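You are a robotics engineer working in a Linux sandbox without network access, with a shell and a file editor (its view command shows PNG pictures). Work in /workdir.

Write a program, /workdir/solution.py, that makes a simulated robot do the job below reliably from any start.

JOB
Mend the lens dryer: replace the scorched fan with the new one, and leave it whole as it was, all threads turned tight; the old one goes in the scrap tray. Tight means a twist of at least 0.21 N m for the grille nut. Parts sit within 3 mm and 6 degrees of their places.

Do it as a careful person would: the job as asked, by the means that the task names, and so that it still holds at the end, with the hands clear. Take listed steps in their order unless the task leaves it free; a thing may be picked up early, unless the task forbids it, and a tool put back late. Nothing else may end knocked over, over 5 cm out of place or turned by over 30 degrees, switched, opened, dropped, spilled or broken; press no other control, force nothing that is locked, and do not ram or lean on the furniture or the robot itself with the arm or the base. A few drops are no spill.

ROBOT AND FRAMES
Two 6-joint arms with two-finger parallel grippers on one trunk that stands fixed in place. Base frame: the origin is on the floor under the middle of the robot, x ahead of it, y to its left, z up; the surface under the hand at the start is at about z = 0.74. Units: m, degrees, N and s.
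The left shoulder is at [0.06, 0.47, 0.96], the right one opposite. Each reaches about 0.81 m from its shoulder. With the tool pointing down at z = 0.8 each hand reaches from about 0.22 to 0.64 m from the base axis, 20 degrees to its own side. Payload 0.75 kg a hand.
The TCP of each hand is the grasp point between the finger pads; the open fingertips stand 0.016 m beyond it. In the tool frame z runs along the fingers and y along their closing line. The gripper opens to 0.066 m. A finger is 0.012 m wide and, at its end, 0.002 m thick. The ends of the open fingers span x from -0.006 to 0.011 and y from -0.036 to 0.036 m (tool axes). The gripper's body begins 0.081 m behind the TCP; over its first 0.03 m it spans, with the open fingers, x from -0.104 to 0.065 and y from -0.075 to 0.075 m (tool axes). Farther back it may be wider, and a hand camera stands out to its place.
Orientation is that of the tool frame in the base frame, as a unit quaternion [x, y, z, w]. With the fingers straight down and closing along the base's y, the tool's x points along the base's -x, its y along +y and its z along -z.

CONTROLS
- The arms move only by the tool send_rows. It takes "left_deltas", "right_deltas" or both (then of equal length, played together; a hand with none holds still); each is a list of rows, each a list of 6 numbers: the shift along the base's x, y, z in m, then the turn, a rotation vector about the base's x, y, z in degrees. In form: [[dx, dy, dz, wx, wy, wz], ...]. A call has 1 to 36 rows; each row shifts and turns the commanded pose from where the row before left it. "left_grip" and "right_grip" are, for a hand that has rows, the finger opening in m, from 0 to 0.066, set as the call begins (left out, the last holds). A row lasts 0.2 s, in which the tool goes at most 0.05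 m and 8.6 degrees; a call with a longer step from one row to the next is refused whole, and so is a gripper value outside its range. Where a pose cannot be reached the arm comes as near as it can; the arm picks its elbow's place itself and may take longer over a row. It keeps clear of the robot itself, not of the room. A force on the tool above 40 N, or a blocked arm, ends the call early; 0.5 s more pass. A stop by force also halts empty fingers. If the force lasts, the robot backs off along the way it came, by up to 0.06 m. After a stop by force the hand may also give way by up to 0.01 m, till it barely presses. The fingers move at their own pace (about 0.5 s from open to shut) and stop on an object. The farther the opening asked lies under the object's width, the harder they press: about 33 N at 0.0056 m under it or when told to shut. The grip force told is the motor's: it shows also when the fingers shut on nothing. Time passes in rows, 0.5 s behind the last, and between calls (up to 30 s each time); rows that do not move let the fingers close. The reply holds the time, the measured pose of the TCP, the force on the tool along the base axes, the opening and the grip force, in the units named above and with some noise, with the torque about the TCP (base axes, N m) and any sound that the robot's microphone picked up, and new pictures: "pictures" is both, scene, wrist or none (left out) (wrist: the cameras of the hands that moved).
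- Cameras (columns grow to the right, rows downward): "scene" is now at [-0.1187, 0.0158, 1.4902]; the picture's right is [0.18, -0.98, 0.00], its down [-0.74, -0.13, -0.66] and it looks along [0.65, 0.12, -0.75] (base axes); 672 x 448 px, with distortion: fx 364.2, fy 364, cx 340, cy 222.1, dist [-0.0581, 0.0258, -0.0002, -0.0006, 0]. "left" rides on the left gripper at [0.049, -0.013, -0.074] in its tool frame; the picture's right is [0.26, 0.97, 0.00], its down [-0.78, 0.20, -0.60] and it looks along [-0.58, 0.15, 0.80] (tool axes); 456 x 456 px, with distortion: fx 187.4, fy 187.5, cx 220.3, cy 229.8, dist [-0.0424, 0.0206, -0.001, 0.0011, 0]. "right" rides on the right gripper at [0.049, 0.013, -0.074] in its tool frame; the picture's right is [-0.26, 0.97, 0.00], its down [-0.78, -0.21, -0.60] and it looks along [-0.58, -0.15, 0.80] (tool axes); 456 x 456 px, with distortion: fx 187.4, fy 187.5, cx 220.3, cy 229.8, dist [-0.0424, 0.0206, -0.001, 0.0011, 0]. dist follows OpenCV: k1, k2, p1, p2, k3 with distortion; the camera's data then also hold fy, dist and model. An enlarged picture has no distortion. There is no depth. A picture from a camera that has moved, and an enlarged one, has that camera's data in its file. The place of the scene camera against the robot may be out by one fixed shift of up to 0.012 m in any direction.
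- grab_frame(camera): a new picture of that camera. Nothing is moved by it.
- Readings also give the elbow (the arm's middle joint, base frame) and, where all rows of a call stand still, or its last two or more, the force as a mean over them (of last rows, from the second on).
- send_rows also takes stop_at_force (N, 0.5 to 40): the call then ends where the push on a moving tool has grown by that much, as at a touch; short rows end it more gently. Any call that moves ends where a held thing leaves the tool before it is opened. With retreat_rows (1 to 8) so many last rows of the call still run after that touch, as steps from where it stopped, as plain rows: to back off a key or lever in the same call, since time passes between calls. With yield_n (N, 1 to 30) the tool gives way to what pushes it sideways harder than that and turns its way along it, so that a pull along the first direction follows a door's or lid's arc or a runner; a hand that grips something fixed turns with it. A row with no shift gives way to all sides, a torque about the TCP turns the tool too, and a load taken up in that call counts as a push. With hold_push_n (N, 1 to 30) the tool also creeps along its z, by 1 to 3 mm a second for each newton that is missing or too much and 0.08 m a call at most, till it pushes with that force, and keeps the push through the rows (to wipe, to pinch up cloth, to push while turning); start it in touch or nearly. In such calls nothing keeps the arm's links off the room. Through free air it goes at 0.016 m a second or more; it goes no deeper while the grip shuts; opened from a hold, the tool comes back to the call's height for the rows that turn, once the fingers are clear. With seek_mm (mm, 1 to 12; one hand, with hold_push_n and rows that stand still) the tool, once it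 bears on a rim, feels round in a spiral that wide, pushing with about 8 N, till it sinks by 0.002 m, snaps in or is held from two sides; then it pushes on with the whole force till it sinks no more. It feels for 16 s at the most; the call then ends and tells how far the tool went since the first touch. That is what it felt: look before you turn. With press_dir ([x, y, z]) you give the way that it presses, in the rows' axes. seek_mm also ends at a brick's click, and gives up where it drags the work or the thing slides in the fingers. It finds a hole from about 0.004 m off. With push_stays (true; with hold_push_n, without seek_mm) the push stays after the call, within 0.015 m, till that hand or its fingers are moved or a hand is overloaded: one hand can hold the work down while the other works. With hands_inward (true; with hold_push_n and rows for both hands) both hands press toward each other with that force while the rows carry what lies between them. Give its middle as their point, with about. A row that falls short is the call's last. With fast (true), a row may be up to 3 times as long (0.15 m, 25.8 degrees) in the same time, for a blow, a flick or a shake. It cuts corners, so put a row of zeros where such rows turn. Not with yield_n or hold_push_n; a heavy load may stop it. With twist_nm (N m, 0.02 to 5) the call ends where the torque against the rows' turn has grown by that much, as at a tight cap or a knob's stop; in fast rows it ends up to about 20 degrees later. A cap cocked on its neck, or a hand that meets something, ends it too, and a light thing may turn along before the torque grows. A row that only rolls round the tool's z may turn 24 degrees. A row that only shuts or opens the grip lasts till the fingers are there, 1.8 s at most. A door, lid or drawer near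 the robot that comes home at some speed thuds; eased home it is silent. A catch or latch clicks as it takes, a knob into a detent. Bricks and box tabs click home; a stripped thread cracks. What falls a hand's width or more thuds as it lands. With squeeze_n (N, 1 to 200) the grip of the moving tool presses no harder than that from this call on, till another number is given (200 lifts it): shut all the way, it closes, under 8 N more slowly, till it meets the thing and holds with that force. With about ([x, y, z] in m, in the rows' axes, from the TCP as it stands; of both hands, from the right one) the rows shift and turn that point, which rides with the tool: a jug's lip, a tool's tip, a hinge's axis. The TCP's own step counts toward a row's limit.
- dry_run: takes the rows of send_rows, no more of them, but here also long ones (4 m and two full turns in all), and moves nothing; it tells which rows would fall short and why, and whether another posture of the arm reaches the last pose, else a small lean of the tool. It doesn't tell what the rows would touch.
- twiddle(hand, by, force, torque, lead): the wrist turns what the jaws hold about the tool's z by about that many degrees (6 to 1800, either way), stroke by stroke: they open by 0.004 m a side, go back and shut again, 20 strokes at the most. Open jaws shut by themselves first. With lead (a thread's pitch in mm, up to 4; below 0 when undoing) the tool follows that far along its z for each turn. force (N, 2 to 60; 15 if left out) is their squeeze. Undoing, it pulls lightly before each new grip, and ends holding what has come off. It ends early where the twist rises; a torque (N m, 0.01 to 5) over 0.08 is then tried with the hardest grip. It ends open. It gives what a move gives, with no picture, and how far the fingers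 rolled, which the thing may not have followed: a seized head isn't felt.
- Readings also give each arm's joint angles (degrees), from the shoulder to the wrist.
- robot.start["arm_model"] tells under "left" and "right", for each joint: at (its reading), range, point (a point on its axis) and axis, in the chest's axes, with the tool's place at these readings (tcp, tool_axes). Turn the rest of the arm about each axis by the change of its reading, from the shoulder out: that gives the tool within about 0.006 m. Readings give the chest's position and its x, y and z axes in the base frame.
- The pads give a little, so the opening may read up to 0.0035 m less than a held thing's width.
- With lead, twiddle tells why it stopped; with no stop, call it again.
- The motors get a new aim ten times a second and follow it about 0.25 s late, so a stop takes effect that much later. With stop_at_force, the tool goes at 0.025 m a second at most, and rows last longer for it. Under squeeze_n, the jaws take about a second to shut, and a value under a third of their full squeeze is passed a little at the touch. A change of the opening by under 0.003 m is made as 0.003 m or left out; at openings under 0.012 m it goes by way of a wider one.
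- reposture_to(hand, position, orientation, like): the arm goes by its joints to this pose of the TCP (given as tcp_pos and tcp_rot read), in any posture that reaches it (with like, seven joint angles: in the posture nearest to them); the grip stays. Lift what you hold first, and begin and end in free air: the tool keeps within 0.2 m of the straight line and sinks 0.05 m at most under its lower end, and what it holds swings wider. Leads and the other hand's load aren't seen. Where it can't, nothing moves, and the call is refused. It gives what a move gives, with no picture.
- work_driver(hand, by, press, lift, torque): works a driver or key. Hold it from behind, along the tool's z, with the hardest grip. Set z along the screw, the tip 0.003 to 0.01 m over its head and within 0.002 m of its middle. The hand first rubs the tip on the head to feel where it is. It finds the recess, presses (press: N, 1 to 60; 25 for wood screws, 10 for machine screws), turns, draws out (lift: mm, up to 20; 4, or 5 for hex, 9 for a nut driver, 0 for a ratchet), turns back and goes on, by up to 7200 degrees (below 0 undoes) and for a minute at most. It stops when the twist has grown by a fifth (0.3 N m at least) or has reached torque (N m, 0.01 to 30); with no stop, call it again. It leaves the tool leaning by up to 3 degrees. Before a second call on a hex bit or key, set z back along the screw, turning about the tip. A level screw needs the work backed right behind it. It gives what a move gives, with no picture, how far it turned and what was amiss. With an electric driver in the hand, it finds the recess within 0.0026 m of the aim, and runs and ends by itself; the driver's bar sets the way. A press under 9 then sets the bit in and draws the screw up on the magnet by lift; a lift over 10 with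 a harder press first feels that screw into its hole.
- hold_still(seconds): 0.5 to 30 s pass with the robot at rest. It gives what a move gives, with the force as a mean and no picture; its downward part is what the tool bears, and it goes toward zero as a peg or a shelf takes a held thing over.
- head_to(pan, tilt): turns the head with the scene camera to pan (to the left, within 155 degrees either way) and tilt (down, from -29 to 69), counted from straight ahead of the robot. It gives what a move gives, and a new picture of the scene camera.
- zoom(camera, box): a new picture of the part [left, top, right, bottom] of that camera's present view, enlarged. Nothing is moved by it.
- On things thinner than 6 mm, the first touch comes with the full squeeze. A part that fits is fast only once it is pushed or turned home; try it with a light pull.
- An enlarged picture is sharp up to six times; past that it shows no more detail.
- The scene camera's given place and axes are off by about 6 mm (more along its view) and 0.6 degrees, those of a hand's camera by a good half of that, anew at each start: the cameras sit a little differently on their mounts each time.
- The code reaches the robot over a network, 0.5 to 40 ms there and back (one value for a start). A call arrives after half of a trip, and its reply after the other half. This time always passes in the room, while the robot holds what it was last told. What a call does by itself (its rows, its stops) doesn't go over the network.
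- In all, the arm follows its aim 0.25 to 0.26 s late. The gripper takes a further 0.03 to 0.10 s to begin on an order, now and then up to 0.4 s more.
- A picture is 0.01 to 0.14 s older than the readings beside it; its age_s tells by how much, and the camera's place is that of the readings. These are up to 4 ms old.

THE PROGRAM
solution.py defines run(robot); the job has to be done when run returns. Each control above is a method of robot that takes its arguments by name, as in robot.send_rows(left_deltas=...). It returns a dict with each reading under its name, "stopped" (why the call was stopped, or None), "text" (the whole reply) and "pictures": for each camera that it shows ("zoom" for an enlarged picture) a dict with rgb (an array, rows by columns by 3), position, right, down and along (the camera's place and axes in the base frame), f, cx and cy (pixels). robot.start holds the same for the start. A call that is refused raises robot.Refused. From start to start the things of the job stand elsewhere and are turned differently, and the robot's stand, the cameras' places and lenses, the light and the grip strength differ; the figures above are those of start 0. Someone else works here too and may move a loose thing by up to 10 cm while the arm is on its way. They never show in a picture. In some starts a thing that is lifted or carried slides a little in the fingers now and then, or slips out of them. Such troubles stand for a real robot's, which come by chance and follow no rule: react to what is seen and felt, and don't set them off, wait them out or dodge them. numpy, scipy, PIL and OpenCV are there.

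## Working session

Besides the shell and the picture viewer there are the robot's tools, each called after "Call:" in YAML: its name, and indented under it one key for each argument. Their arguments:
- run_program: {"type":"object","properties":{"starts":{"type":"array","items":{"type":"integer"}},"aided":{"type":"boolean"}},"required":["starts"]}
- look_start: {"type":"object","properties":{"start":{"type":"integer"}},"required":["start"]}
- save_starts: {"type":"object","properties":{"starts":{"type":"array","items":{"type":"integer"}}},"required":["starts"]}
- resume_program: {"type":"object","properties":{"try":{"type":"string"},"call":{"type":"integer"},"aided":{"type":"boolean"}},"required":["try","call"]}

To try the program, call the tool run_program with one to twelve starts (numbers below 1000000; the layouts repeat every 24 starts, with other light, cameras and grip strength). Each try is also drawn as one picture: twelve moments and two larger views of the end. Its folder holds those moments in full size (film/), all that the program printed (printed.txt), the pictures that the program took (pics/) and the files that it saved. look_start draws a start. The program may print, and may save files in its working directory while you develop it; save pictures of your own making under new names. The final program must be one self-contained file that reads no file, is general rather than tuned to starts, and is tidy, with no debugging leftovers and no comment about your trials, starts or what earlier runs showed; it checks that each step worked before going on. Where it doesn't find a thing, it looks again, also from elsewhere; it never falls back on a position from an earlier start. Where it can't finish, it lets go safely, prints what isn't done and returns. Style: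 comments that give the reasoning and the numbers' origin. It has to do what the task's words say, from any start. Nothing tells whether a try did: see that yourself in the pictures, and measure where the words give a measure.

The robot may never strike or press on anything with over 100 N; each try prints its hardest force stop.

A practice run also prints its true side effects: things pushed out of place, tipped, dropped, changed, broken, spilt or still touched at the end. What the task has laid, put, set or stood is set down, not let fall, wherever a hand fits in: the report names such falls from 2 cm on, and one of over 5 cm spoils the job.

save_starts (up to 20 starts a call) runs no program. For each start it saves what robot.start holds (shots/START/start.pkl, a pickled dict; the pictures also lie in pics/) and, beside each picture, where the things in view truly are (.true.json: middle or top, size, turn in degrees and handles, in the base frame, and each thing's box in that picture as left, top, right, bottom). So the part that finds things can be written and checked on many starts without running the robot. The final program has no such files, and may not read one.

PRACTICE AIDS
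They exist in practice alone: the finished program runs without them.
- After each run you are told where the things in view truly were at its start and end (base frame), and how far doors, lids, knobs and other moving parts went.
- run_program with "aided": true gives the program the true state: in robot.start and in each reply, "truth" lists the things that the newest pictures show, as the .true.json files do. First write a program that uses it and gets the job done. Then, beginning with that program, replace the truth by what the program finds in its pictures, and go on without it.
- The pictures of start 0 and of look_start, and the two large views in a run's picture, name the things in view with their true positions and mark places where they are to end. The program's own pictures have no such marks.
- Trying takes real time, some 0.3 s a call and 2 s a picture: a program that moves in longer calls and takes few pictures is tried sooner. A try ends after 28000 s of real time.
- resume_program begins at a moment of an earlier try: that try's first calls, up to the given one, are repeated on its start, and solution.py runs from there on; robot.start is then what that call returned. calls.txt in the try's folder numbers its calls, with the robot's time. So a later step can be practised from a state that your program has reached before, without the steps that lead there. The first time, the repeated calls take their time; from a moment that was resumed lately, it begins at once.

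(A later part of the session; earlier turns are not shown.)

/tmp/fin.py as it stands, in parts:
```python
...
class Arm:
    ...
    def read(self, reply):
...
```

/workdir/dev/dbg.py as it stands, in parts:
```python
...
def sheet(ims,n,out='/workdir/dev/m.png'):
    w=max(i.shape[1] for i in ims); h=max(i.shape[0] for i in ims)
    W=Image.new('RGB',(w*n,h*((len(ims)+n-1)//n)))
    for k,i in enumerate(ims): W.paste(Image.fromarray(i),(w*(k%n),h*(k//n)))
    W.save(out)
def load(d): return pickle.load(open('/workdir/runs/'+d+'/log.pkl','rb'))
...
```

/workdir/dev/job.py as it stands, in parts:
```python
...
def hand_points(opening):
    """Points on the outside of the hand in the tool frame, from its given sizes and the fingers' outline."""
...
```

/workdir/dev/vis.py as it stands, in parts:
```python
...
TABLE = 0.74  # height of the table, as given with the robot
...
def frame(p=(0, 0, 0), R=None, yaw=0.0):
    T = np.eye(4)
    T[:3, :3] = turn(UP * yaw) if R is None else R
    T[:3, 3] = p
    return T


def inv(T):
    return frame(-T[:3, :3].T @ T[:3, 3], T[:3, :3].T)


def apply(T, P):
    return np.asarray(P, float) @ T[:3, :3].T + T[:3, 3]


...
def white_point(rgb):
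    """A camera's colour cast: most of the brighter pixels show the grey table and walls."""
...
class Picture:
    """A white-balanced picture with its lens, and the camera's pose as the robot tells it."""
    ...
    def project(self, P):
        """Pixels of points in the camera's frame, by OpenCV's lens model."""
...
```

```bash
cd /workdir/dev && cat arm.py table.py
```

```text
# ---------------------------------------------------------------------------------------------------------------------
# The arms

# In free air the joints' friction reads as a force against the motion: up to 4 N going down and 7 N going up.
# Clearly more than both means that the hand has caught on something.
DRAG, CAUGHT = 4, 9
ROW_TIME, MOST_ROWS = 0.2, 36
ROW_SHIFT, ROW_TURN = 49 * MM, 8.5 * DEG  # just within what send_rows takes
WIDE_OPEN = 66 * MM


class Trouble(Exception):
    """A step did not come off; the job looks at the table afresh and goes on from what it finds."""


def easing(seconds):
    """The share of the way that is done after each row, slower at both ends."""
    count = int(np.ceil(seconds / ROW_TIME)) + 1
    pace = np.minimum(np.minimum(np.arange(count), np.arange(count)[::-1]) + 1, 2.5)
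    return np.cumsum(pace) / pace.sum()


class Arm:
    """A soft arm and its camera.

    The joints sag and stick, so the hand does not stand where it is told to. The arm therefore keeps its aim (the
    commanded joint angles) apart from the read angles q, and lets the aim lead by the sag and the friction.
    """
    JOINTS = [0, 1, 3, 4, 5, 6]  # of the seven that are read, the third has no range
    # From the arm model: the TCP's distance from the wrist's centre, and upper arm plus forearm less 5 mm.
    HAND, REACH = 0.2, 0.601
    # Measured as aim less reading in free air: each joint's give per N m of load; the lead that it takes to move it,
    # unloaded and as a share of its sag; and by how much that lead scatters.
    GIVE = np.array([0, 0.003, 0.0022, 0.008, 0.011, 0])
    STICK, STICK_LOADED = np.array([0.27, 0.08, 0.15, 0.15, 0, 0.23]) * DEG, np.array([0, 0.56, 0.75, 0, 0, 0])
    SLACK = np.array([0.1, 0.25, 0.25, 0.15, 0.3, 0.3]) * DEG

    def __init__(self, robot, side):
        self.robot, self.side = robot, side
        model, chest = robot.start["arm_model"][side], np.array(robot.start["chest position"])
        self.rest = np.array(model["at"])[self.JOINTS] * DEG
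        self.points = np.array(model["point"])[self.JOINTS] + chest
        self.axes = unit(np.array(model["axis"])[self.JOINTS])
        self.tool = frame(model["tcp"] + chest, Rotation.from_matrix(np.transpose(model["tool_axes"])).as_matrix())
        self.shoulder = self.points[1]
        self.shift, self.offsets = np.zeros(3), np.zeros(6)  # errors of the readings, see calibrate
        self.bias = np.zeros(6)                              # error of the aim as it is kept here, see wind
        self.read(robot.start)
        self.reset_aim()
        self.parked, self.calibrated = False, False
        self.least_width = 0.0                               # under this opening, the held part is gone
        data = robot.start["pictures"][side]
        self.white = white_point(data["rgb"])
        self.lens = Picture(data, self.white)
        self.mount = fit_mount(self.lens, self.width, inv(self.pose) @ self.lens.told)

    # Kinematics

    def chain(self, q):
        """The tool's pose as it would be read at these joint angles, and each joint's axis and point."""
        T, axes, points = np.eye(4), [], []
        for axis, point, angle in zip(self.axes, self.points, q - self.rest):
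            axes.append(T[:3, :3] @ axis)
            points.append(apply(T, point))
            R = turn(axis * angle)
            T = T @ frame(point - R @ point, R)
        return T @ self.tool, np.array(axes), np.array(points)

    def jacobian(self, q, point=(0, 0, 0)):
        T, axes, points = self.chain(q)
        return T, np.vstack([np.cross(axes, apply(T, point) - points).T, axes.T])

    def solve(self, goal, q):
        """The joint angles near q at which the tool would be read at the goal."""
        for _ in range(40):
            T, J = self.jacobian(q)
            miss = way_to(T, goal)
            if np.abs(miss).max() < 1e-6:
                return q
            step = np.linalg.solve(J.T @ J + 1e-8 * np.eye(6), J.T @ miss)
            q = q + step / max(1, np.abs(step).max() / 0.3)
        raise Trouble(f"the {self.side} hand does not reach {goal[:3, 3].round(3)}")

    @property
    def pose(self):
        """The tool's true pose, as far as it is known."""
        return frame(self.shift) @ self.chain(self.q + self.offsets)[0]

    def joints_for(self, pose, near):
        return self.solve(frame(-self.shift) @ pose, near + self.offsets) - self.offsets

    def calibrate(self, pose):
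        """Take the tool's true pose: its turn from the read one goes to the wrist's joints, the rest is a shift."""
        self.shift = np.zeros(3)
        for _ in range(4):
            T, J = self.jacobian(self.q + self.offsets)
            self.offsets[3:] += np.linalg.solve(J[3:, 3:], way_to(T, pose)[3:])
        self.shift, self.calibrated = (pose - self.pose)[:3, 3], True

    def facing(self, point):
        return heading_of(point - self.shoulder)

    def wrist(self, pose):
        """The wrist's centre, counted from the shoulder."""
        return pose[:3, 3] - self.shift - self.HAND * pose[:3, 2] - self.shoulder

    def stretch(self, pose):
        """How far the wrist would lie beyond the arm's reach. Low down, the shoulder's end of range shortens that."""
        wrist = self.wrist(pose)
        return np.linalg.norm(wrist) - self.REACH + 0.15 * max(0.04 - wrist[2], 0)

    def bend(self, pose):
        """How far the hand points under the forearm's line. With both in line, the wrist's joints would whirl."""
        wrist = self.wrist(pose)
        slope = np.arcsin(unit(wrist)[2]) - np.arccos(min(np.linalg.norm(wrist) / self.REACH, 1))
        under = turn(UP * heading_of(wrist)) @ [np.sin(slope), 0, -np.cos(slope)]
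        return np.arcsin(np.clip(under @ pose[:3, 2], -1, 1))

    def eased(self, pose):
        """The pose, leant outward about the TCP as far as it takes to reach it."""
        lean = turn(turn(UP * self.facing(pose[:3, 3])) @ [0, -0.5 * DEG, 0])
        for _ in range(90):
            if self.stretch(pose) < 0:
                break
            pose = frame(pose[:3, 3], lean @ pose[:3, :3])
        return pose

    def polar(self, pose):
        """Bearing, radius and height about the shoulder; then roll and lean, counted from that bearing."""
        offset, bearing = pose[:3, 3] - self.shoulder, self.facing(pose[:3, 3])
        R = turn(-UP * bearing) @ pose[:3, :3]
        lean = unit(np.cross(R[:, 2], UP)) * lean_of(pose)
        return np.r_[bearing, np.hypot(*offset[:2]), pose[2, 3], heading_of(-turn(-lean) @ R[:, 0]), lean[:2]]

    def wrist_steps(self, point, ways):
        """Steps of the wrist's joints alone that shift a point of the tool along x and y and turn it about z."""
        J = self.jacobian(self.q + self.offsets, point)[1]
        return np.linalg.solve(J[[0, 1, 5], 3:], ways).T @ np.eye(6)[3:]

    # Softness

    def sag(self, q):
        """How far the joints give under the weights (kg) of elbow, forearm and hand that go with GIVE."""
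        T, axes, points = self.chain(q)
        torque = np.zeros(6)
        for joints, mass, at in ((2, 0.17, points[2]), (3, 0.69, points[4]), (6, 0.7, apply(T, -UP * self.HAND / 2))):
            torque[:joints] += (np.cross(at - points, -9.81 * mass * UP) * axes).sum(1)[:joints]
        return torque * self.GIVE

    def friction(self, q):
        """How far the aim has to lead each joint to move it."""
        return self.STICK + np.abs(self.sag(q)) * self.STICK_LOADED

    def wound_on(self, lead, step, q):
        """The lead after a step. It grows faster than the step, so that a joint that turns back sticks only briefly."""
        return np.clip(lead + 2.5 * step, -self.friction(q), self.friction(q))

    def wind(self):
        """How far the aim leads each joint now. In free air friction bounds that, which mends a wrongly kept aim."""
        lead = self.aim - self.q + self.sag(self.q)
        bound = self.friction(self.q) + self.SLACK
        wind = np.clip(lead - self.bias, -bound, bound)
        self.bias = lead - wind
        return wind

    def reset_aim(self):
        """At first, and after a stop, the robot holds the hand where it stands."""
        self.aim, self.lead = self.q - self.sag(self.q), np.zeros(6)

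    # Talking to the robot

    def read(self, reply):
        def value(name):
            return np.array(reply[f"{self.side}_{name}"])

        # A joint's tenth of a degree is a millimetre at the hand. The TCP's pose refines it, each weighed by its noise.
        q = value("joint angles")[self.JOINTS] * DEG
        T, J = self.jacobian(q)
        miss = way_to(T, frame(value("tcp_pos"), Rotation.from_quat(value("tcp_rot")).as_matrix()))
        weight = 1 / np.repeat([0.12 * MM, 0.06 * DEG], 3)
        A = J * weight[:, None]
        self.q = q + np.linalg.solve(A.T @ A + np.eye(6) / (0.035 * DEG) ** 2, A.T @ (weight * miss))
        self.force, self.width = value("contact_force"), float(value("width"))
        self.twist = -value("torque") @ T[:3, 2]  # against turning clockwise, as seen from above

    def shot(self, close_on=None):
        """A picture of the hand's camera, whole or enlarged round a point, and that camera's pose."""
        camera = self.pose @ self.mount
        if close_on is None:
            data = self.robot.grab_frame(camera=self.side)["pictures"][self.side]
        else:
            half = self.lens.width // 5
            middle = np.clip(self.lens.project(apply(inv(camera), close_on)), half, 4 * half).astype(int)
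            box = np.r_[middle - half, middle + half].tolist()
            data = self.robot.zoom(camera=self.side, box=box)["pictures"]["zoom"]
        picture = Picture(data, self.white)
        hide_fingers(picture, self.mount, self.width)
        return picture, camera

    def send(self, rows, grip=None, **options):
        """Send rows. Only a stop at a twist that was asked for is returned; any other mishap is a trouble."""
        options[f"{self.side}_deltas"] = (np.array(rows) / [1, 1, 1, DEG, DEG, DEG]).tolist()
        if grip is not None:
            options[f"{self.side}_grip"], self.least_width = float(grip), 0.0
        reply = self.robot.send_rows(**options)
        self.read(reply)
        if reply["stopped"]:
            self.reset_aim()
            if "twist_nm" not in options:
                raise Trouble(f"the {self.side} arm was stopped: {reply['stopped']}")
        if f"{self.side} hand out of reach" in reply["text"]:
            self.reset_aim()
            raise Trouble(f"the {self.side} hand did not get where it was sent")
        if self.least_width and self.width < self.least_width:
            self.least_width = 0.0
            raise Trouble(f"the {self.side} hand has lost its hold")
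        return reply["stopped"]

    def play(self, aims, **options):
        """Take the aim through joint angles, one row to each where the rows' limits allow."""
        poses = [self.chain(aim)[0] for aim in [self.aim] + aims]
        rows = []
        for row in map(way_to, poses, poses[1:]):
            pieces = 1 + int(max(np.linalg.norm(row[:3]) / ROW_SHIFT, np.linalg.norm(row[3:]) / ROW_TURN))
            rows += [row / pieces] * pieces
        self.aim = aims[-1]
        for k in range(0, len(rows), MOST_ROWS):
            self.send(rows[k:k + MOST_ROWS], **options)

    def anchor(self):
        """Rows are relative, and a stop leaves the robot's own aim in doubt. Naming the pose outright ends that."""
        self.aim, self.bias = self.aim - self.bias, np.zeros(6)
        T = self.chain(self.aim)[0]
        self.read(self.robot.reposture_to(hand=self.side, position=T[:3, 3].tolist(),
                                          orientation=Rotation.from_matrix(T[:3, :3]).as_quat().tolist(),
                                          like=np.insert(self.aim / DEG, 2, 0).tolist()))

    # Moves in free air: these go by where the hand is

    def follow(self, path, **options):
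        self.lead, aims = self.wind(), []
        for before, q in zip([self.q] + path, path):
            self.lead = self.wound_on(self.lead, q - before, q)
            aims.append(q - self.sag(q) + self.bias + self.lead)
        self.play(aims, **options)

    def move(self, goal, speed=0.1):
        """A straight line to the goal, turning by 35 degrees a second at most, which a row still takes."""
        start, path = self.pose, [self.q]
        way = way_to(start, goal)
        for share in easing(max(np.linalg.norm(way[:3]) / speed, np.linalg.norm(way[3:]) / (35 * DEG))):
            path.append(self.joints_for(self.eased(moved(start, share * way)), path[-1]))
        self.follow(path[1:])

    def travel(self, goal, level, **options):
        """Up to the level, round the shoulder and down again: so the wrist never passes the end of its roll."""
        corners = np.repeat([self.polar(self.pose), self.polar(goal)], 2, 0)
        corners[1:3, 2] = np.maximum(corners[1:3, 2], level)
        speeds, path = [30 * DEG, 0.2, 0.15, 36 * DEG, 20 * DEG, 20 * DEG], [self.q]
        for a, b in zip(corners, corners[1:]):
            seconds = (np.abs(b - a) / speeds).max()
            for share in easing(seconds) if seconds else ():
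                bearing, radius, z, roll, *lean = a + share * (b - a)
                pose = (frame(self.shoulder * [1, 1, 0], yaw=bearing)
                        @ frame([radius, 0, z], turn(lean + [0]) @ tool_down(roll)))
                path.append(self.joints_for(self.eased(pose), path[-1]))
        self.follow(path[1:], **options)

    def steer(self, goal, point, sink=0.0):
        """Bring a point of the tool over its place in the goal by the wrist alone, whose friction counts least."""
        J = self.jacobian(self.q + self.offsets, point)[1]
        step = self.wrist_steps(point, way_to(self.pose, goal, point)[[0, 1, 5]])
        step += np.linalg.solve(J, [0, 0, -sink, 0, 0, 0])
        wind, friction = self.wind(), self.friction(self.q)
        bound = np.maximum(friction, np.abs(wind))
        more = np.where(friction > 0, np.clip(wind + 2.5 * step, -bound, bound) - wind, 0)
        self.lead = np.clip(wind + more, -friction, friction)
        self.play([self.aim + step + more])

    def settle(self, goal, point, tolerance):
        """Bring a point of the tool to its place in the goal. It tells whether the way down was free."""
        for _ in range(8):
            miss, spin = way_to(self.pose, goal, point).reshape(2, 3)
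            if self.force[2] > CAUGHT + 1 and miss[2] < 1.8 * MM:
                return False
            # The wrist alone makes up for 3.5 mm at the cost of a degree of lean; more takes the whole arm.
            if np.linalg.norm(miss[:2]) > 3.5 * MM or abs(miss[2]) > 1.8 * MM or np.linalg.norm(spin[:2]) > 1.2 * DEG:
                self.move(goal, 0.03)
            elif np.linalg.norm(miss[:2]) > tolerance or abs(spin[2]) > tolerance / 0.1:
                self.steer(goal, point)
            else:
                break
        return True

    def relax(self):
        """Take the lead out of the aim, so that the hand neither creeps on nor drags what it is about to grip."""
        self.lead = np.zeros(6)
        self.play([self.aim - self.wind() * [1, 1, 1, 0, 0, 0]])

    # Moves in touch with something: these shift the aim, wherever the hand has got to

    def nudge(self, shift=(0, 0, 0), spin=(0, 0, 0), rows=1, **options):
        row = np.r_[shift, spin] / rows
        for _ in range(rows):
            self.aim = self.solve(moved(self.chain(self.aim)[0], row), self.aim)
        return self.send([row] * rows, **options)

    def roll(self, angle, rise=0.0, step=15 * DEG, **options):
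        """Turn the wrist's last joint, anticlockwise as seen from above. Such a row may turn by up to 24 degrees."""
        axis = -self.chain(self.aim)[0][:3, 2]
        return self.nudge(axis * rise, axis * angle, int(np.ceil(abs(angle) / step)), **options)

    def slide(self, rise, speed=0.025):
        """Straight up or down, for a hand that a stud guides."""
        count = int(np.ceil(abs(rise) / speed / ROW_TIME))
        before, aims = self.q, [self.aim]
        for k in range(1, count + 1):
            q = self.joints_for(raised(self.pose, rise * k / count), before)
            lead = self.wound_on(self.lead, q - before, q)
            aims.append(aims[-1] + q - before - self.sag(q) + self.sag(before) + lead - self.lead)
            before, self.lead = q, lead
        self.play(aims[1:])

    def unload(self, way=1):
        """Back away, up or down, till the hand has truly moved: at first the aim only unwinds the joints."""
        start = self.pose[2, 3]
        for _ in range(8):
            self.slide(way * 4 * MM)
            if way * (self.pose[2, 3] - start) > 3 * MM or way * self.force[2] < -CAUGHT:
                break

    def wiggle(self, point):
        """Rock a point of the tool both ways and then the tool about it, dying away so that no strain is left."""
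        ways = turn(UP * heading_of(self.pose[:3, 0])) * [3.5 * MM, 3.5 * MM, 2.5 * DEG]
        self.play([self.aim + share * step for step in self.wrist_steps(point, ways)
                   for share in (1, 1, -1, -1, 0.7, 0.7, -0.4, 0)])


# ---------------------------------------------------------------------------------------------------------------------
# Maps of the table

# A grid over all of the table that the arms reach, about as fine as a pixel of the head's camera there.
CELL = 2.5 * MM
CELLS = np.stack(np.meshgrid(np.arange(0.1, 0.8, CELL), np.arange(-0.55, 0.62, CELL), [TABLE], indexing="ij"),
                 -1)[:, :, 0]


def top_view(picture, camera, height=0.0):
    """The tones at a height over the table as seen from above, with the brightness counted from the table's."""
    uv = picture.project(apply(inv(camera), CELLS + height * UP))
    view, shown = sample(picture.tones, uv), picture.shows(uv)
    view[..., 0] -= np.percentile(view[shown, 0], 60)
    return view, shown


def blobs(picture, camera, solid, height):
    """The places, at a height over the table, that look like a patch of the solid's colour and size; best first."""
    view, shown = top_view(picture, camera, height + (solid.z0 + solid.z1) / 2)
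    rivals = [solid.colour, COLOUR_NAMES.index("table")]
    odds = np.exp(-0.5 * (((view[..., None, :] - COLOUR_MEAN[rivals]) / COLOUR_SPREAD[rivals]) ** 2).sum(-1))
    like = shown * odds[..., 0] / (odds.sum(-1) + 0.03)  # the 0.03 stands for all other colours
    radius = (solid.shapes[0].r + solid.shapes[0].b) / CELL
    score = cv2.GaussianBlur(like, (0, 0), 0.7 * radius) - cv2.GaussianBlur(like, (0, 0), 1.5 * radius)
    peaks = (score > 0.03) & (score == cv2.dilate(score, np.ones((int(radius) | 1,) * 2)))
    return CELLS[peaks][np.argsort(-score[peaks])] + height * UP


def room_in(mask):
    """Each cell's distance from the mask's border: above 0 inside, below 0 outside."""
    inside, outside = (cv2.distanceTransform(np.uint8(m), cv2.DIST_L2, 5) for m in (mask, ~mask))
    return np.clip(inside - outside, -400, 400) * CELL


def lookup(grid, points):
    index = np.round((points[..., :2] - CELLS[0, 0, :2]) / CELL).astype(int)
    index = np.clip(index, 0, np.array(grid.shape) - 1)
    return grid[index[..., 0], index[..., 1]]


def hulls(mask, joint=False):
    """The convex hull of each piece of a mask, or of all pieces together."""
    filled = np.zeros(mask.shape, np.uint8)
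    contours = cv2.findContours(np.uint8(mask), cv2.RETR_EXTERNAL, cv2.CHAIN_APPROX_SIMPLE)[0]
    for contour in [np.vstack(contours)] if joint and contours else contours:
        cv2.fillConvexPoly(filled, cv2.convexHull(contour), 1)
    return filled > 0


def map_table(picture, camera, bodies):
    """Two maps: the room on the bare table, and the distance from whatever stands on it besides the bodies."""
    view, shown = top_view(picture, camera)
    # Bare table is even, grey and lighter than the floor, in stretches over 3 cm wide and of 2 square dm at least.
    slope = np.hypot(*np.gradient(cv2.GaussianBlur(view[..., 0], (0, 0), 1.0)))
    plain = shown & (slope < 0.025) & (view[..., 0] > -0.6) & (np.hypot(view[..., 1], view[..., 2]) < 0.06)
    _, labels, sizes, _ = cv2.connectedComponentsWithStats(np.uint8(room_in(plain) > 15 * MM))
    bare = room_in((labels > 0) & (sizes[labels, cv2.CC_STAT_AREA] * CELL ** 2 > 0.02)) > -15 * MM
    # Whatever else covers more than 4 cm of it, like the standing leaflet, is a thing to keep clear of.
    rays = unit(apply(inv(camera), CELLS[::2, ::2]))
    depth, _ = first_hit([(solids, inv(camera) @ T) for solids, T in bodies], rays.reshape(-1, 3))
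    known = cv2.resize(np.uint8(np.isfinite(depth)).reshape(rays.shape[:2]), bare.shape[::-1]) > 0
    strange = hulls(bare, joint=True) & ~bare & (room_in(known) < -20 * MM)
    strange = hulls(room_in(room_in(strange) > 20 * MM) > -20 * MM)
    return room_in(bare), room_in(~strange)
```

```bash
cd /workdir/dev && grep -n "SEEN, PLAIN\|PLAIN =" -B3 -A1 vis.py | head -20; cat > e40.py <<'EOF'
import pickle,glob,numpy as np,sys
for run in ('045','046','047'):
    out=[]
    for d in sorted(glob.glob(f'/workdir/runs/{run}_*')):
        try: L=pickle.load(open(d+'/log.pkl','rb'))
        except Exception as e: continue
        ys=[c[2].get('left_tcp_pos',[0,0,0])[1] for c in L if isinstance(c[2],dict) and c[2].get('left_tcp_pos',[0,0,2])[2]<0.85]
        yr=[c[2].get('right_tcp_pos',[0,0,0])[1] for c in L if isinstance(c[2],dict) and c[2].get('right_tcp_pos',[0,0,2])[2]<0.85]
        out.append((d[-3:],round(max(ys),2),round(min(yr),2)))
    print(run,out)
EOF
python3 e40.py; cat inj.py; cat s2.sh; cat s.sh
```

```text
392-
393-# The share of a thing's due edges that a picture bears out: two thirds and more where the thing is in plain view,
394-# under a third where it is not there.
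395:SEEN, PLAIN = 0.45, 0.7
396-


MOST_TROUBLES = 40; MOST_TRIES = 20
RNG = np.random.default_rng()
DROPPED = []; STATE = {'drop': False, 'last': [], 'off': False}
FAKE = 1 / 110; DROP = {'top grille': 0.7, 'heater plate': 0.7, 'fan shroud': 0.7, 'scorched fan': 0.5}
_follow, _send, _put_down, _lay, _attempt = Arm.follow, Arm.send, Job.put_down, Job.lay, Job.attempt
def follow(arm, path, **options):
    if not STATE['drop']: return _follow(arm, path, **options)
    STATE['drop'] = False
    xy = np.array([arm.chain(q)[0][:2, 3] for q in path]); n = int((np.linalg.norm(xy - xy[0], axis=1) < 0.02).sum())
    k = int(RNG.integers(1, max(min(n, len(path) - 2), 1) + 1)); STATE['off'] = True
    try:
        _follow(arm, path[:k]); show(arm, 'DROP row %d of %d' % (k, n))
        try: _follow(arm, path[k:k + 2], grip=arm.width + 4 * MM)
        except Trouble: pass
        arm.nudge(grip=0)
    finally: STATE['off'] = False
    raise Trouble('injected drop')
def lay(j, part, *a):
    if part not in DROPPED:
        DROPPED.append(part); STATE['drop'] = RNG.random() < DROP.get(part.name, 0)
    return _lay(j, part, *a)
def send(arm, rows, **k):
    r = _send(arm, rows, **k)
    if not STATE['off'] and len(rows) < MOST_ROWS and RNG.random() < FAKE:
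        raise Trouble('fake %d in ' % len(LOG) + '>'.join(f.name for f in traceback.extract_stack()[-8:-1]))
    return r
def attempt(j, *steps):
    try:
        for step in steps: step()
    except (Trouble, j.robot.Refused, np.linalg.LinAlgError) as trouble:
        note(tag(), 'TROUBLE'); print(f"Trouble: {trouble}."); STATE['last'].append(str(trouble))
        if STATE['last'].count(str(trouble)) >= (2 if 'nowhere' in str(trouble) else 4) and 'injected' not in str(trouble): raise RuntimeError('stuck')
        return False
    return True
Arm.follow, Arm.send, Job.lay, Job.attempt = follow, send, lay, attempt
#!/bin/bash
# s2.sh RUN : troubles, finds and shoves, compactly
for d in /workdir/runs/$1*; do echo "== $(basename $d) $(grep -E 'END' $d/out.txt)"; grep -E -A1 'TROUBLE' $d/out.txt >/dev/null; awk '/TROUBLE/{t=$1} /^Trouble/{sub("Trouble: ","");print t,$0} /located/{print} /   shove/{print} /RuntimeError|Error:/{print}' $d/out.txt | sed -E 's/ +/ /g; s/fake [0-9]+ in .*(work|attempt)>/fake /; s/>(follow>)*(play>)?send//; s/the commanded pose.*//; s/the //g; s/np\.//g; s/\.[0-9]+//g; s/arm was stopped: stopped in//' | cut -c1-100; done
#!/bin/bash
# s.sh RUN : one line of steps, and the troubles of each try
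for d in /workdir/runs/$1*; do echo "== $(basename $d) $(grep -c STEP $d/out.txt) steps, $(grep -c entered $d/out.txt) entries; $(grep -E 'END' $d/out.txt)"; grep -E -A1 'TROUBLE' $d/out.txt | grep -v '^--' | paste - - | sed 's/TROUBLE\tTrouble://' | cut -c1-130; grep -A12 -E 'Traceback|File "' $d/out.txt | tail -4 | cut -c1-200; doneTraceback (most recent call last):
  File "/workdir/dev/e40.py", line 9, in <module>
    out.append((d[-3:],round(max(ys),2),round(min(yr),2)))
                                              ~~~^^^^
ValueError: min() iterable argument is empty
```

```bash
cd /workdir/dev && sed -i 's/round(max(ys),2),round(min(yr),2)/round(max(ys,default=0),2),round(min(yr,default=0),2)/' e40.py && python3 e40.py; diff job.py old47/job.py | wc -l; ls /workdir/runs | tail -3
```

```text
045 [('110', 0.27, 0), ('125', 0.45, -0.16), ('129', 0.44, -0.13), ('130', 0.39, -0.22), ('131', 0.35, -0.41), ('132', 0.34, -0.33), ('133', 0.56, -0.28), ('134', 0.44, -0.16), ('135', 0.39, -0.23), ('136', 0.35, -0.19), ('137', 0.34, -0.41), ('138', 0.49, -0.11)]
046 []
047 [('139', 0.47, -0.12), ('140', 0.57, -0.1), ('150', 0.38, -0.31), ('151', 0.34, -0.4), ('152', 0.35, -0.4), ('153', 0.43, -0.13), ('154', 0.39, -0.22), ('155', 0.34, -0.42), ('156', 0.34, -0.42), ('157', 0.55, -0.28), ('158', 0.44, -0.16), ('159', 0.59, -0.23)]
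181
048_start169
048_start170
048_start171
```

```bash
cd /workdir/dev && ls /workdir/runs/047_start159 /workdir/runs/047_start159/film; grep -E "STEP|laid" /workdir/runs/047_start159/out.txt | cut -c1-100 | head -30; cat off.py
```

```text
/workdir/runs/047_start159:
calls.txt
film
film.png
log.pkl
out.txt
pics
printed.txt
snap.pkl
solution.py

/workdir/runs/047_start159/film:
00_0s.png
01_52s.png
02_96s.png
03_154s.png
04_259s.png
05_345s.png
06_506s.png
07_600s.png
08_740s.png
09_916s.png
10_1069s.png
11_1168s.png
#8 STEP unscrew second grille nut t0
#87 STEP put_down second grille nut t0
      laid at 1.1
#98 STEP unscrew first grille nut t0
#177 STEP put_down first grille nut t0
      laid at 0.6
#188 STEP pick_up top grille t0
#201 STEP put_down top grille t0
      laid at -0.8
#213 STEP pick_up heater plate t0
#230 STEP put_down heater plate t0
      laid at -1.8
#242 STEP pick_up fan shroud t0
#261 STEP put_down fan shroud t0
      laid at 6.4
#269 STEP bring scorched fan t0
      laid at 0.5
#289 STEP bring new fan t0
#326 STEP bring fan shroud t0
#451 STEP put_down fan shroud t598
      laid at -0.9
#463 STEP bring fan shroud t0
#595 STEP bring heater plate t0
#630 STEP bring top grille t0
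#681 STEP bring first grille nut t0
#710 STEP screw_down first grille nut t0
#769 STEP bring second grille nut t0
#799 STEP screw_down second grille nut t0
#854 STEP tighten second grille nut t0
#878 STEP tighten first grille nut t1145
import glob,sys
exec(compile(''.join(open('/workdir/dev/%s.py'%f).read() for f in ('vis','table','arm','job','devlib')),'/workdir/solution.py','exec'))
from dbg import *
def job_at(d,n,L):
    st={}
    for k in range(n+1): st.update(L[k][2])
    class Rb: start=st; Refused=Exception
    return restore(Rb,d,n)
def shot_at(j,L,n):
    a=j.arm; p=Picture(L[n][2]['pictures'][a.side],a.white); hide_fingers(p,a.mount,a.width); return p,a.pose@a.mount
def note(*a): pass
```

View /workdir/runs/047_start159/film.png

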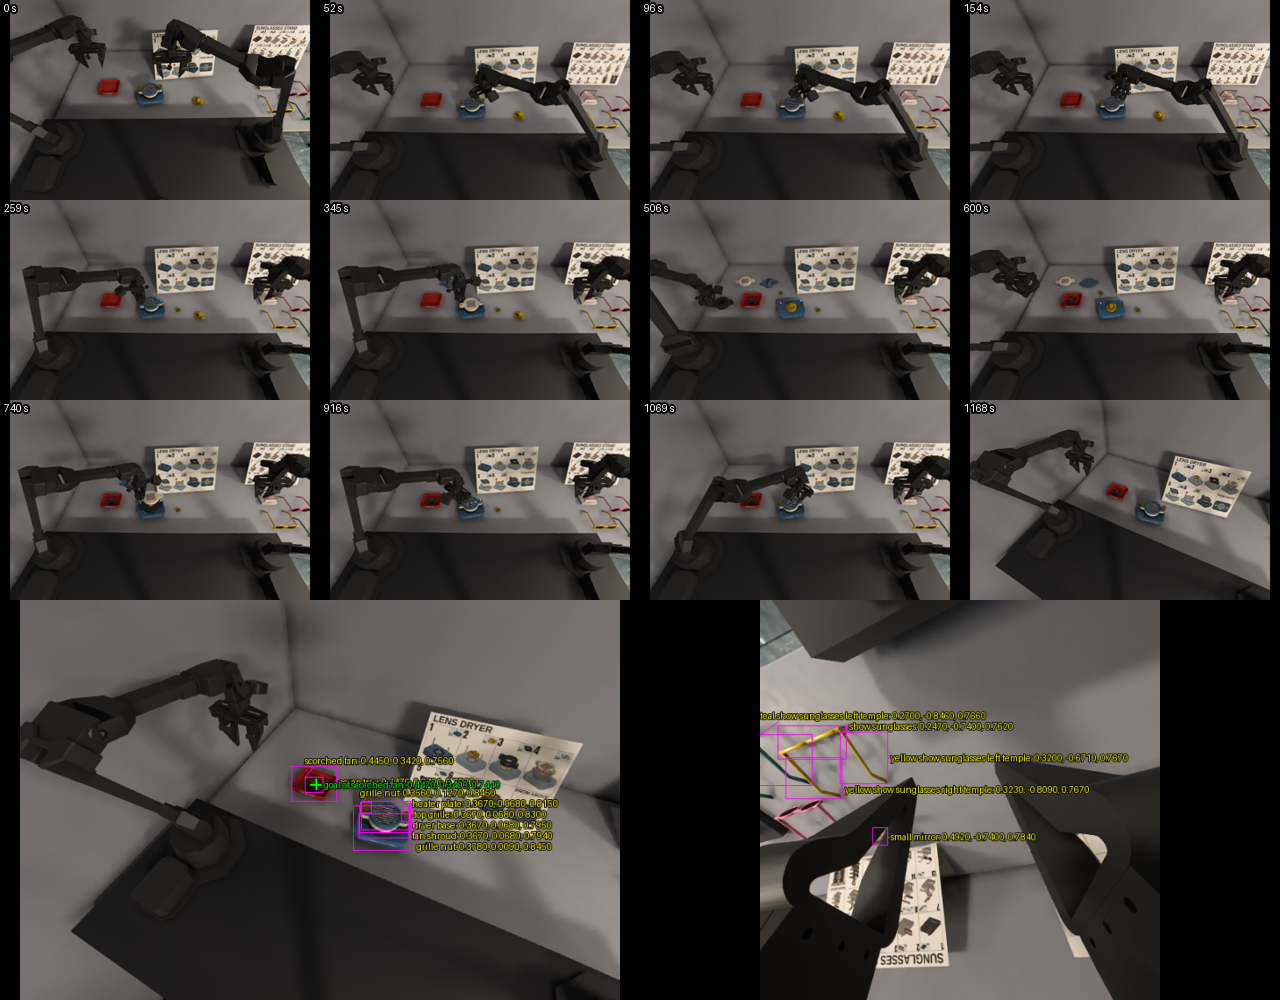

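```bash
cd /workdir/dev && cat > e41.py <<'EOF'
exec(open('off.py').read())
import pickle
d='/workdir/runs/048_start163'
L=pickle.load(open(d+'/log.pkl','rb'))
for n,c in enumerate(L):
    r=c[2]
    if r.get('stopped') and 'twist' not in str(c[1]) and '40' in r['stopped']:
        for k in range(n-2,n+3):
            r=L[k][2]
            if 'left_tcp_pos' not in r: continue
            T=frame(r['left_tcp_pos'],Rotation.from_quat(r['left_tcp_rot']).as_matrix())
            print(k,L[k][0],r['left_tcp_pos'],'x',T[:3,0].round(2),'ymax',apply(T,hand_points(r['left_width']))[:,1].max().round(3),r['left_contact_force'],r['left_elbow'],r.get('stopped'))
        rows=np.array(L[n][1]['left_deltas']); print(rows.round(3))
for run in ('045_start133','047_start140','047_start157','047_start159'):
    L=pickle.load(open('/workdir/runs/'+run+'/log.pkl','rb'))
    best=max((apply(frame(r['left_tcp_pos'],Rotation.from_quat(r['left_tcp_rot']).as_matrix()),hand_points(r['left_width']))[:,1].max(),n) for n,(_,_,r) in enumerate(c[:3] for c in L) if 'left_tcp_pos' in r)
    r=L[best[1]][2]; print(run,best,r['left_tcp_pos'],Rotation.from_quat(r['left_tcp_rot']).as_matrix()[:,0].round(2))
EOF
python3 e41.py
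```

```text
434 head_to [0.2988, 0.4668, 0.9961] x [-1.0  0.0  0.0] ymax 0.54 [4.6, -0.4, -0.3] [0.013, 0.472, 1.262] None
435 head_to [0.2985, 0.4669, 0.996] x [-1.0  0.0  0.0] ymax 0.54 [5.1, -0.5, 0.3] [0.0118, 0.4719, 1.2621] None
436 send_rows [0.2699, 0.5744, 0.8971] x [-1.0  0.0  0.0] ymax 0.649 [-0.5, 1.2, -2.8] [0.053, 0.4673, 1.266] stopped in row 6 (left hand): the force on the tool passed its limit at 40 N (the readings are from after the stop); the commanded pose is now the measured one
437 send_rows [0.27, 0.5744, 0.8971] x [-1.0  0.0  0.0] ymax 0.649 [0.0, 1.5, -3.0] [0.053, 0.4673, 1.266] None
438 send_rows [0.271, 0.5746, 0.9373] x [-1.0  0.0  0.0] ymax 0.649 [-0.3, 0.4, -4.6] [0.0307, 0.457, 1.2639] None
[[-0.0  0.0 -0.0  0.1  0.8 -0.3]
 [-0.0  0.0 -0.0 -0.1  0.1 -0.2]
 [-0.0  0.0 -0.0 -0.2  0.1 -0.2]
 [-0.0  0.0 -0.0 -0.2  0.1 -0.2]
 [-0.0  0.0 -0.0 -0.2  0.1 -0.2]
 [-0.0  0.0 -0.0 -0.1  0.0 -0.1]]
045_start133 (np.float64(0.6432708039062953), 279) [0.3173, 0.5638, 0.8942] [-0.2  1.0  0.1]
047_start140 (np.float64(0.6515334389919191), 330) [0.3667, 0.5725, 0.7867] [-0.0  1.0  0.0]
047_start157 (np.float64(0.6292859388677743), 268) [0.326, 0.5512, 0.8963] [-0.1  1.0  0.1]
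047_start159 (np.float64(0.6751003631931018), 267) [0.4107, 0.5914, 0.772] [-0.1  1.0 -0.0]
```

```bash
cd /workdir/dev && cat > e42.py <<'EOF'
exec(open('off.py').read())
import pickle
d='/workdir/runs/048_start163'
L=pickle.load(open(d+'/log.pkl','rb'))
rows=np.array(L[436][1]['left_deltas']); print((np.cumsum(rows[:,:3],0)+L[435][2]['left_tcp_pos'])*1000)
print(L[436][2]['text'][:900])
EOF
python3 e42.py; grep -n "#43[0-9]\|#44[0-9]" -A2 /workdir/runs/048_start163/out.txt | cut -c1-160 | head -30; cat p.py | head -30
```

```text
[[297.0 477.7 982.9]
 [294.8 499.5 963.8]
 [289.3 526.3 940.0]
 [280.7 552.2 916.2]
 [271.7 572.1 897.1]
 [266.4 581.7 887.5]]
time: 816.1
left_tcp_pos: [0.2699, 0.5744, 0.8971]
left_tcp_rot: [0.017, 1.0, 0.013, -0.022]
left_contact_force: [-0.5, 1.2, -2.8]
left_torque: [0.0, -0.04, -0.02]
left_width: 0.023
left_gripper_force: 33.4
left_joint angles: [-24.3, -12.7, 0.0, 136.9, -3.0, 57.5, -24.7]
left_elbow: [0.053, 0.4673, 1.266]
right_tcp_pos: [0.302, -0.4774, 0.9966]
right_tcp_rot: [-0.03, 0.999, -0.006, 0.015]
right_contact_force: [1.4, 1.2, 0.6]
right_torque: [-0.02, 0.1, 0.04]
right_width: 0.0362
right_gripper_force: 0.2
right_joint angles: [-1.3, -22.0, 0.0, 124.3, -0.6, 75.9, -4.6]
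right_elbow: [0.0029, -0.4689, 1.26]
left joints allow a turn about the tool's z of: [150.0, -200.0]
chest position: [-0.0001, 0.0001, 0.96]
chest axes: [[1.0, 0.0, 0.0], [0.0, 1.0, 0.0], [0.0, 0.0, 1.0]]
head pan, tilt: [0.1, 52.1]
stops so far: 1, the hardest at 40 N
stopped in row 6 (left hand): the force on the tool passed 
328:#434 STEP put_down fan shroud t810
329-find heater plate (230, 0.97, array([0.0, 0.1]))
330-find top grille (234, 1.0, array([-0.2, -0.2]))
--
333:  #436 !! send_rows: stopped in row 6 (left hand): the force on the tool passed its limit at 40 N (the readings are from after the stop); the commanded pose
334:#436 TROUBLE
335-Trouble: the left arm was stopped: stopped in row 6 (left hand): the force on the tool passed its limit at 40 N (the readings are from after the stop); the 
336-find dryer (318, 0.96, array([-0.8,  1.4]))
--
341:#441 STEP put_down fan shroud t822
342-find heater plate (223, 0.94, array([0.3, 0.2]))
343-find top grille (233, 1.0, array([-0.5, -0.2]))
--
346:   #444 held fan shroud 0.72/176 pad at [ 0.4  0.2 -0.1] [-0.5  4.7  0.7] org [-51.4  -0.4  31.5] ax [-5.1 -0.1]
347:   #447 sink l [610.9 576.1 773.5] tilt [ 5.3 -0.2] az -0.5 F [ 0.3 -8.9  5.7] Tz 0.08 w 23.0
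348:   #448 sink l [610.6 576.0 771.2] tilt [ 5.2 -0.3] az -0.4 F [-1.6 -9.0  7.1] Tz 0.14 w 23.0
349:   #449 sink l [611.1 575.9 770.5] tilt [ 5.3 -0.3] az -0.4 F [-4.6 -9.4  9.8] Tz 0.11 w 23.0
350-      laid at 3.7
351-#450 TROUBLE
from dbg import *
import sys,glob
# p.py RUN:call ... : the raw pictures
ims=[]; c={}
for a in sys.argv[1:]:
    r,n=a.split(':'); d=glob.glob('/workdir/runs/'+r+'*')[0].split('/')[-1]
    if d not in c: c={d:load(d)}
    im=list(c[d][int(n)][2]['pictures'].values())[0]['rgb']; w=im.shape[1]
    if w>600: im=im[:,(w-448)//2:(w+448)//2]
    im=cv2.resize(im,(400,400),interpolation=cv2.INTER_AREA); cv2.putText(im,a,(3,14),0,0.5,(0,255,255)); ims.append(im)
sheet(ims,min(3,len(ims)))
```

```bash
cd /workdir/dev && cat > e43.py <<'EOF'
exec(open('off.py').read())
ims=[]
G=np.stack(np.meshgrid(np.arange(0.1,0.9,0.0025),np.arange(0.2,0.9,0.0025),[TABLE],indexing='ij'),-1)[:,:,0]
for run in ('048_start163','047_start159','047_start140','047_start157','045_start133','047_start150','047_start151','047_start152'):
    L=load(run)
    n=[k for k,c in enumerate(L) if c[0]=='head_to'][0]
    data=L[n][2]['pictures']['scene']; p=Picture(data,white_point(data['rgb']))
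    uv=p.project(apply(inv(p.told),G)).astype(np.float32)
    im=cv2.remap(data['rgb'],uv[...,0],uv[...,1],cv2.INTER_LINEAR)
    im=np.clip(im*1.8,0,255).astype(np.uint8)
    for y in (0.6,0.65,0.7):
        c=int((y-0.2)/0.0025); im[::6,c]=(255,255,0)
    im=np.ascontiguousarray(im[::-1,::-1]); cv2.putText(im,run,(3,14),0,0.5,(0,255,255)); ims.append(im)
sheet(ims,4)
EOF
python3 e43.py; grep -n "def sheet" -A8 dbg.py
```

```text
13:def sheet(ims,n,out='/workdir/dev/m.png'):
14-    w=max(i.shape[1] for i in ims); h=max(i.shape[0] for i in ims)
15-    W=Image.new('RGB',(w*n,h*((len(ims)+n-1)//n)))
16-    for k,i in enumerate(ims): W.paste(Image.fromarray(i),(w*(k%n),h*(k//n)))
17-    W.save(out)
18-def load(d): return pickle.load(open('/workdir/runs/'+d+'/log.pkl','rb'))
19-def plot(panels,out='/workdir/dev/m.png',w=600,h=300,n=3):
20-    ims=[]
21-    cols=[(200,0,0),(0,140,0),(0,0,220),(200,120,0),(150,0,150),(0,150,150)]
```

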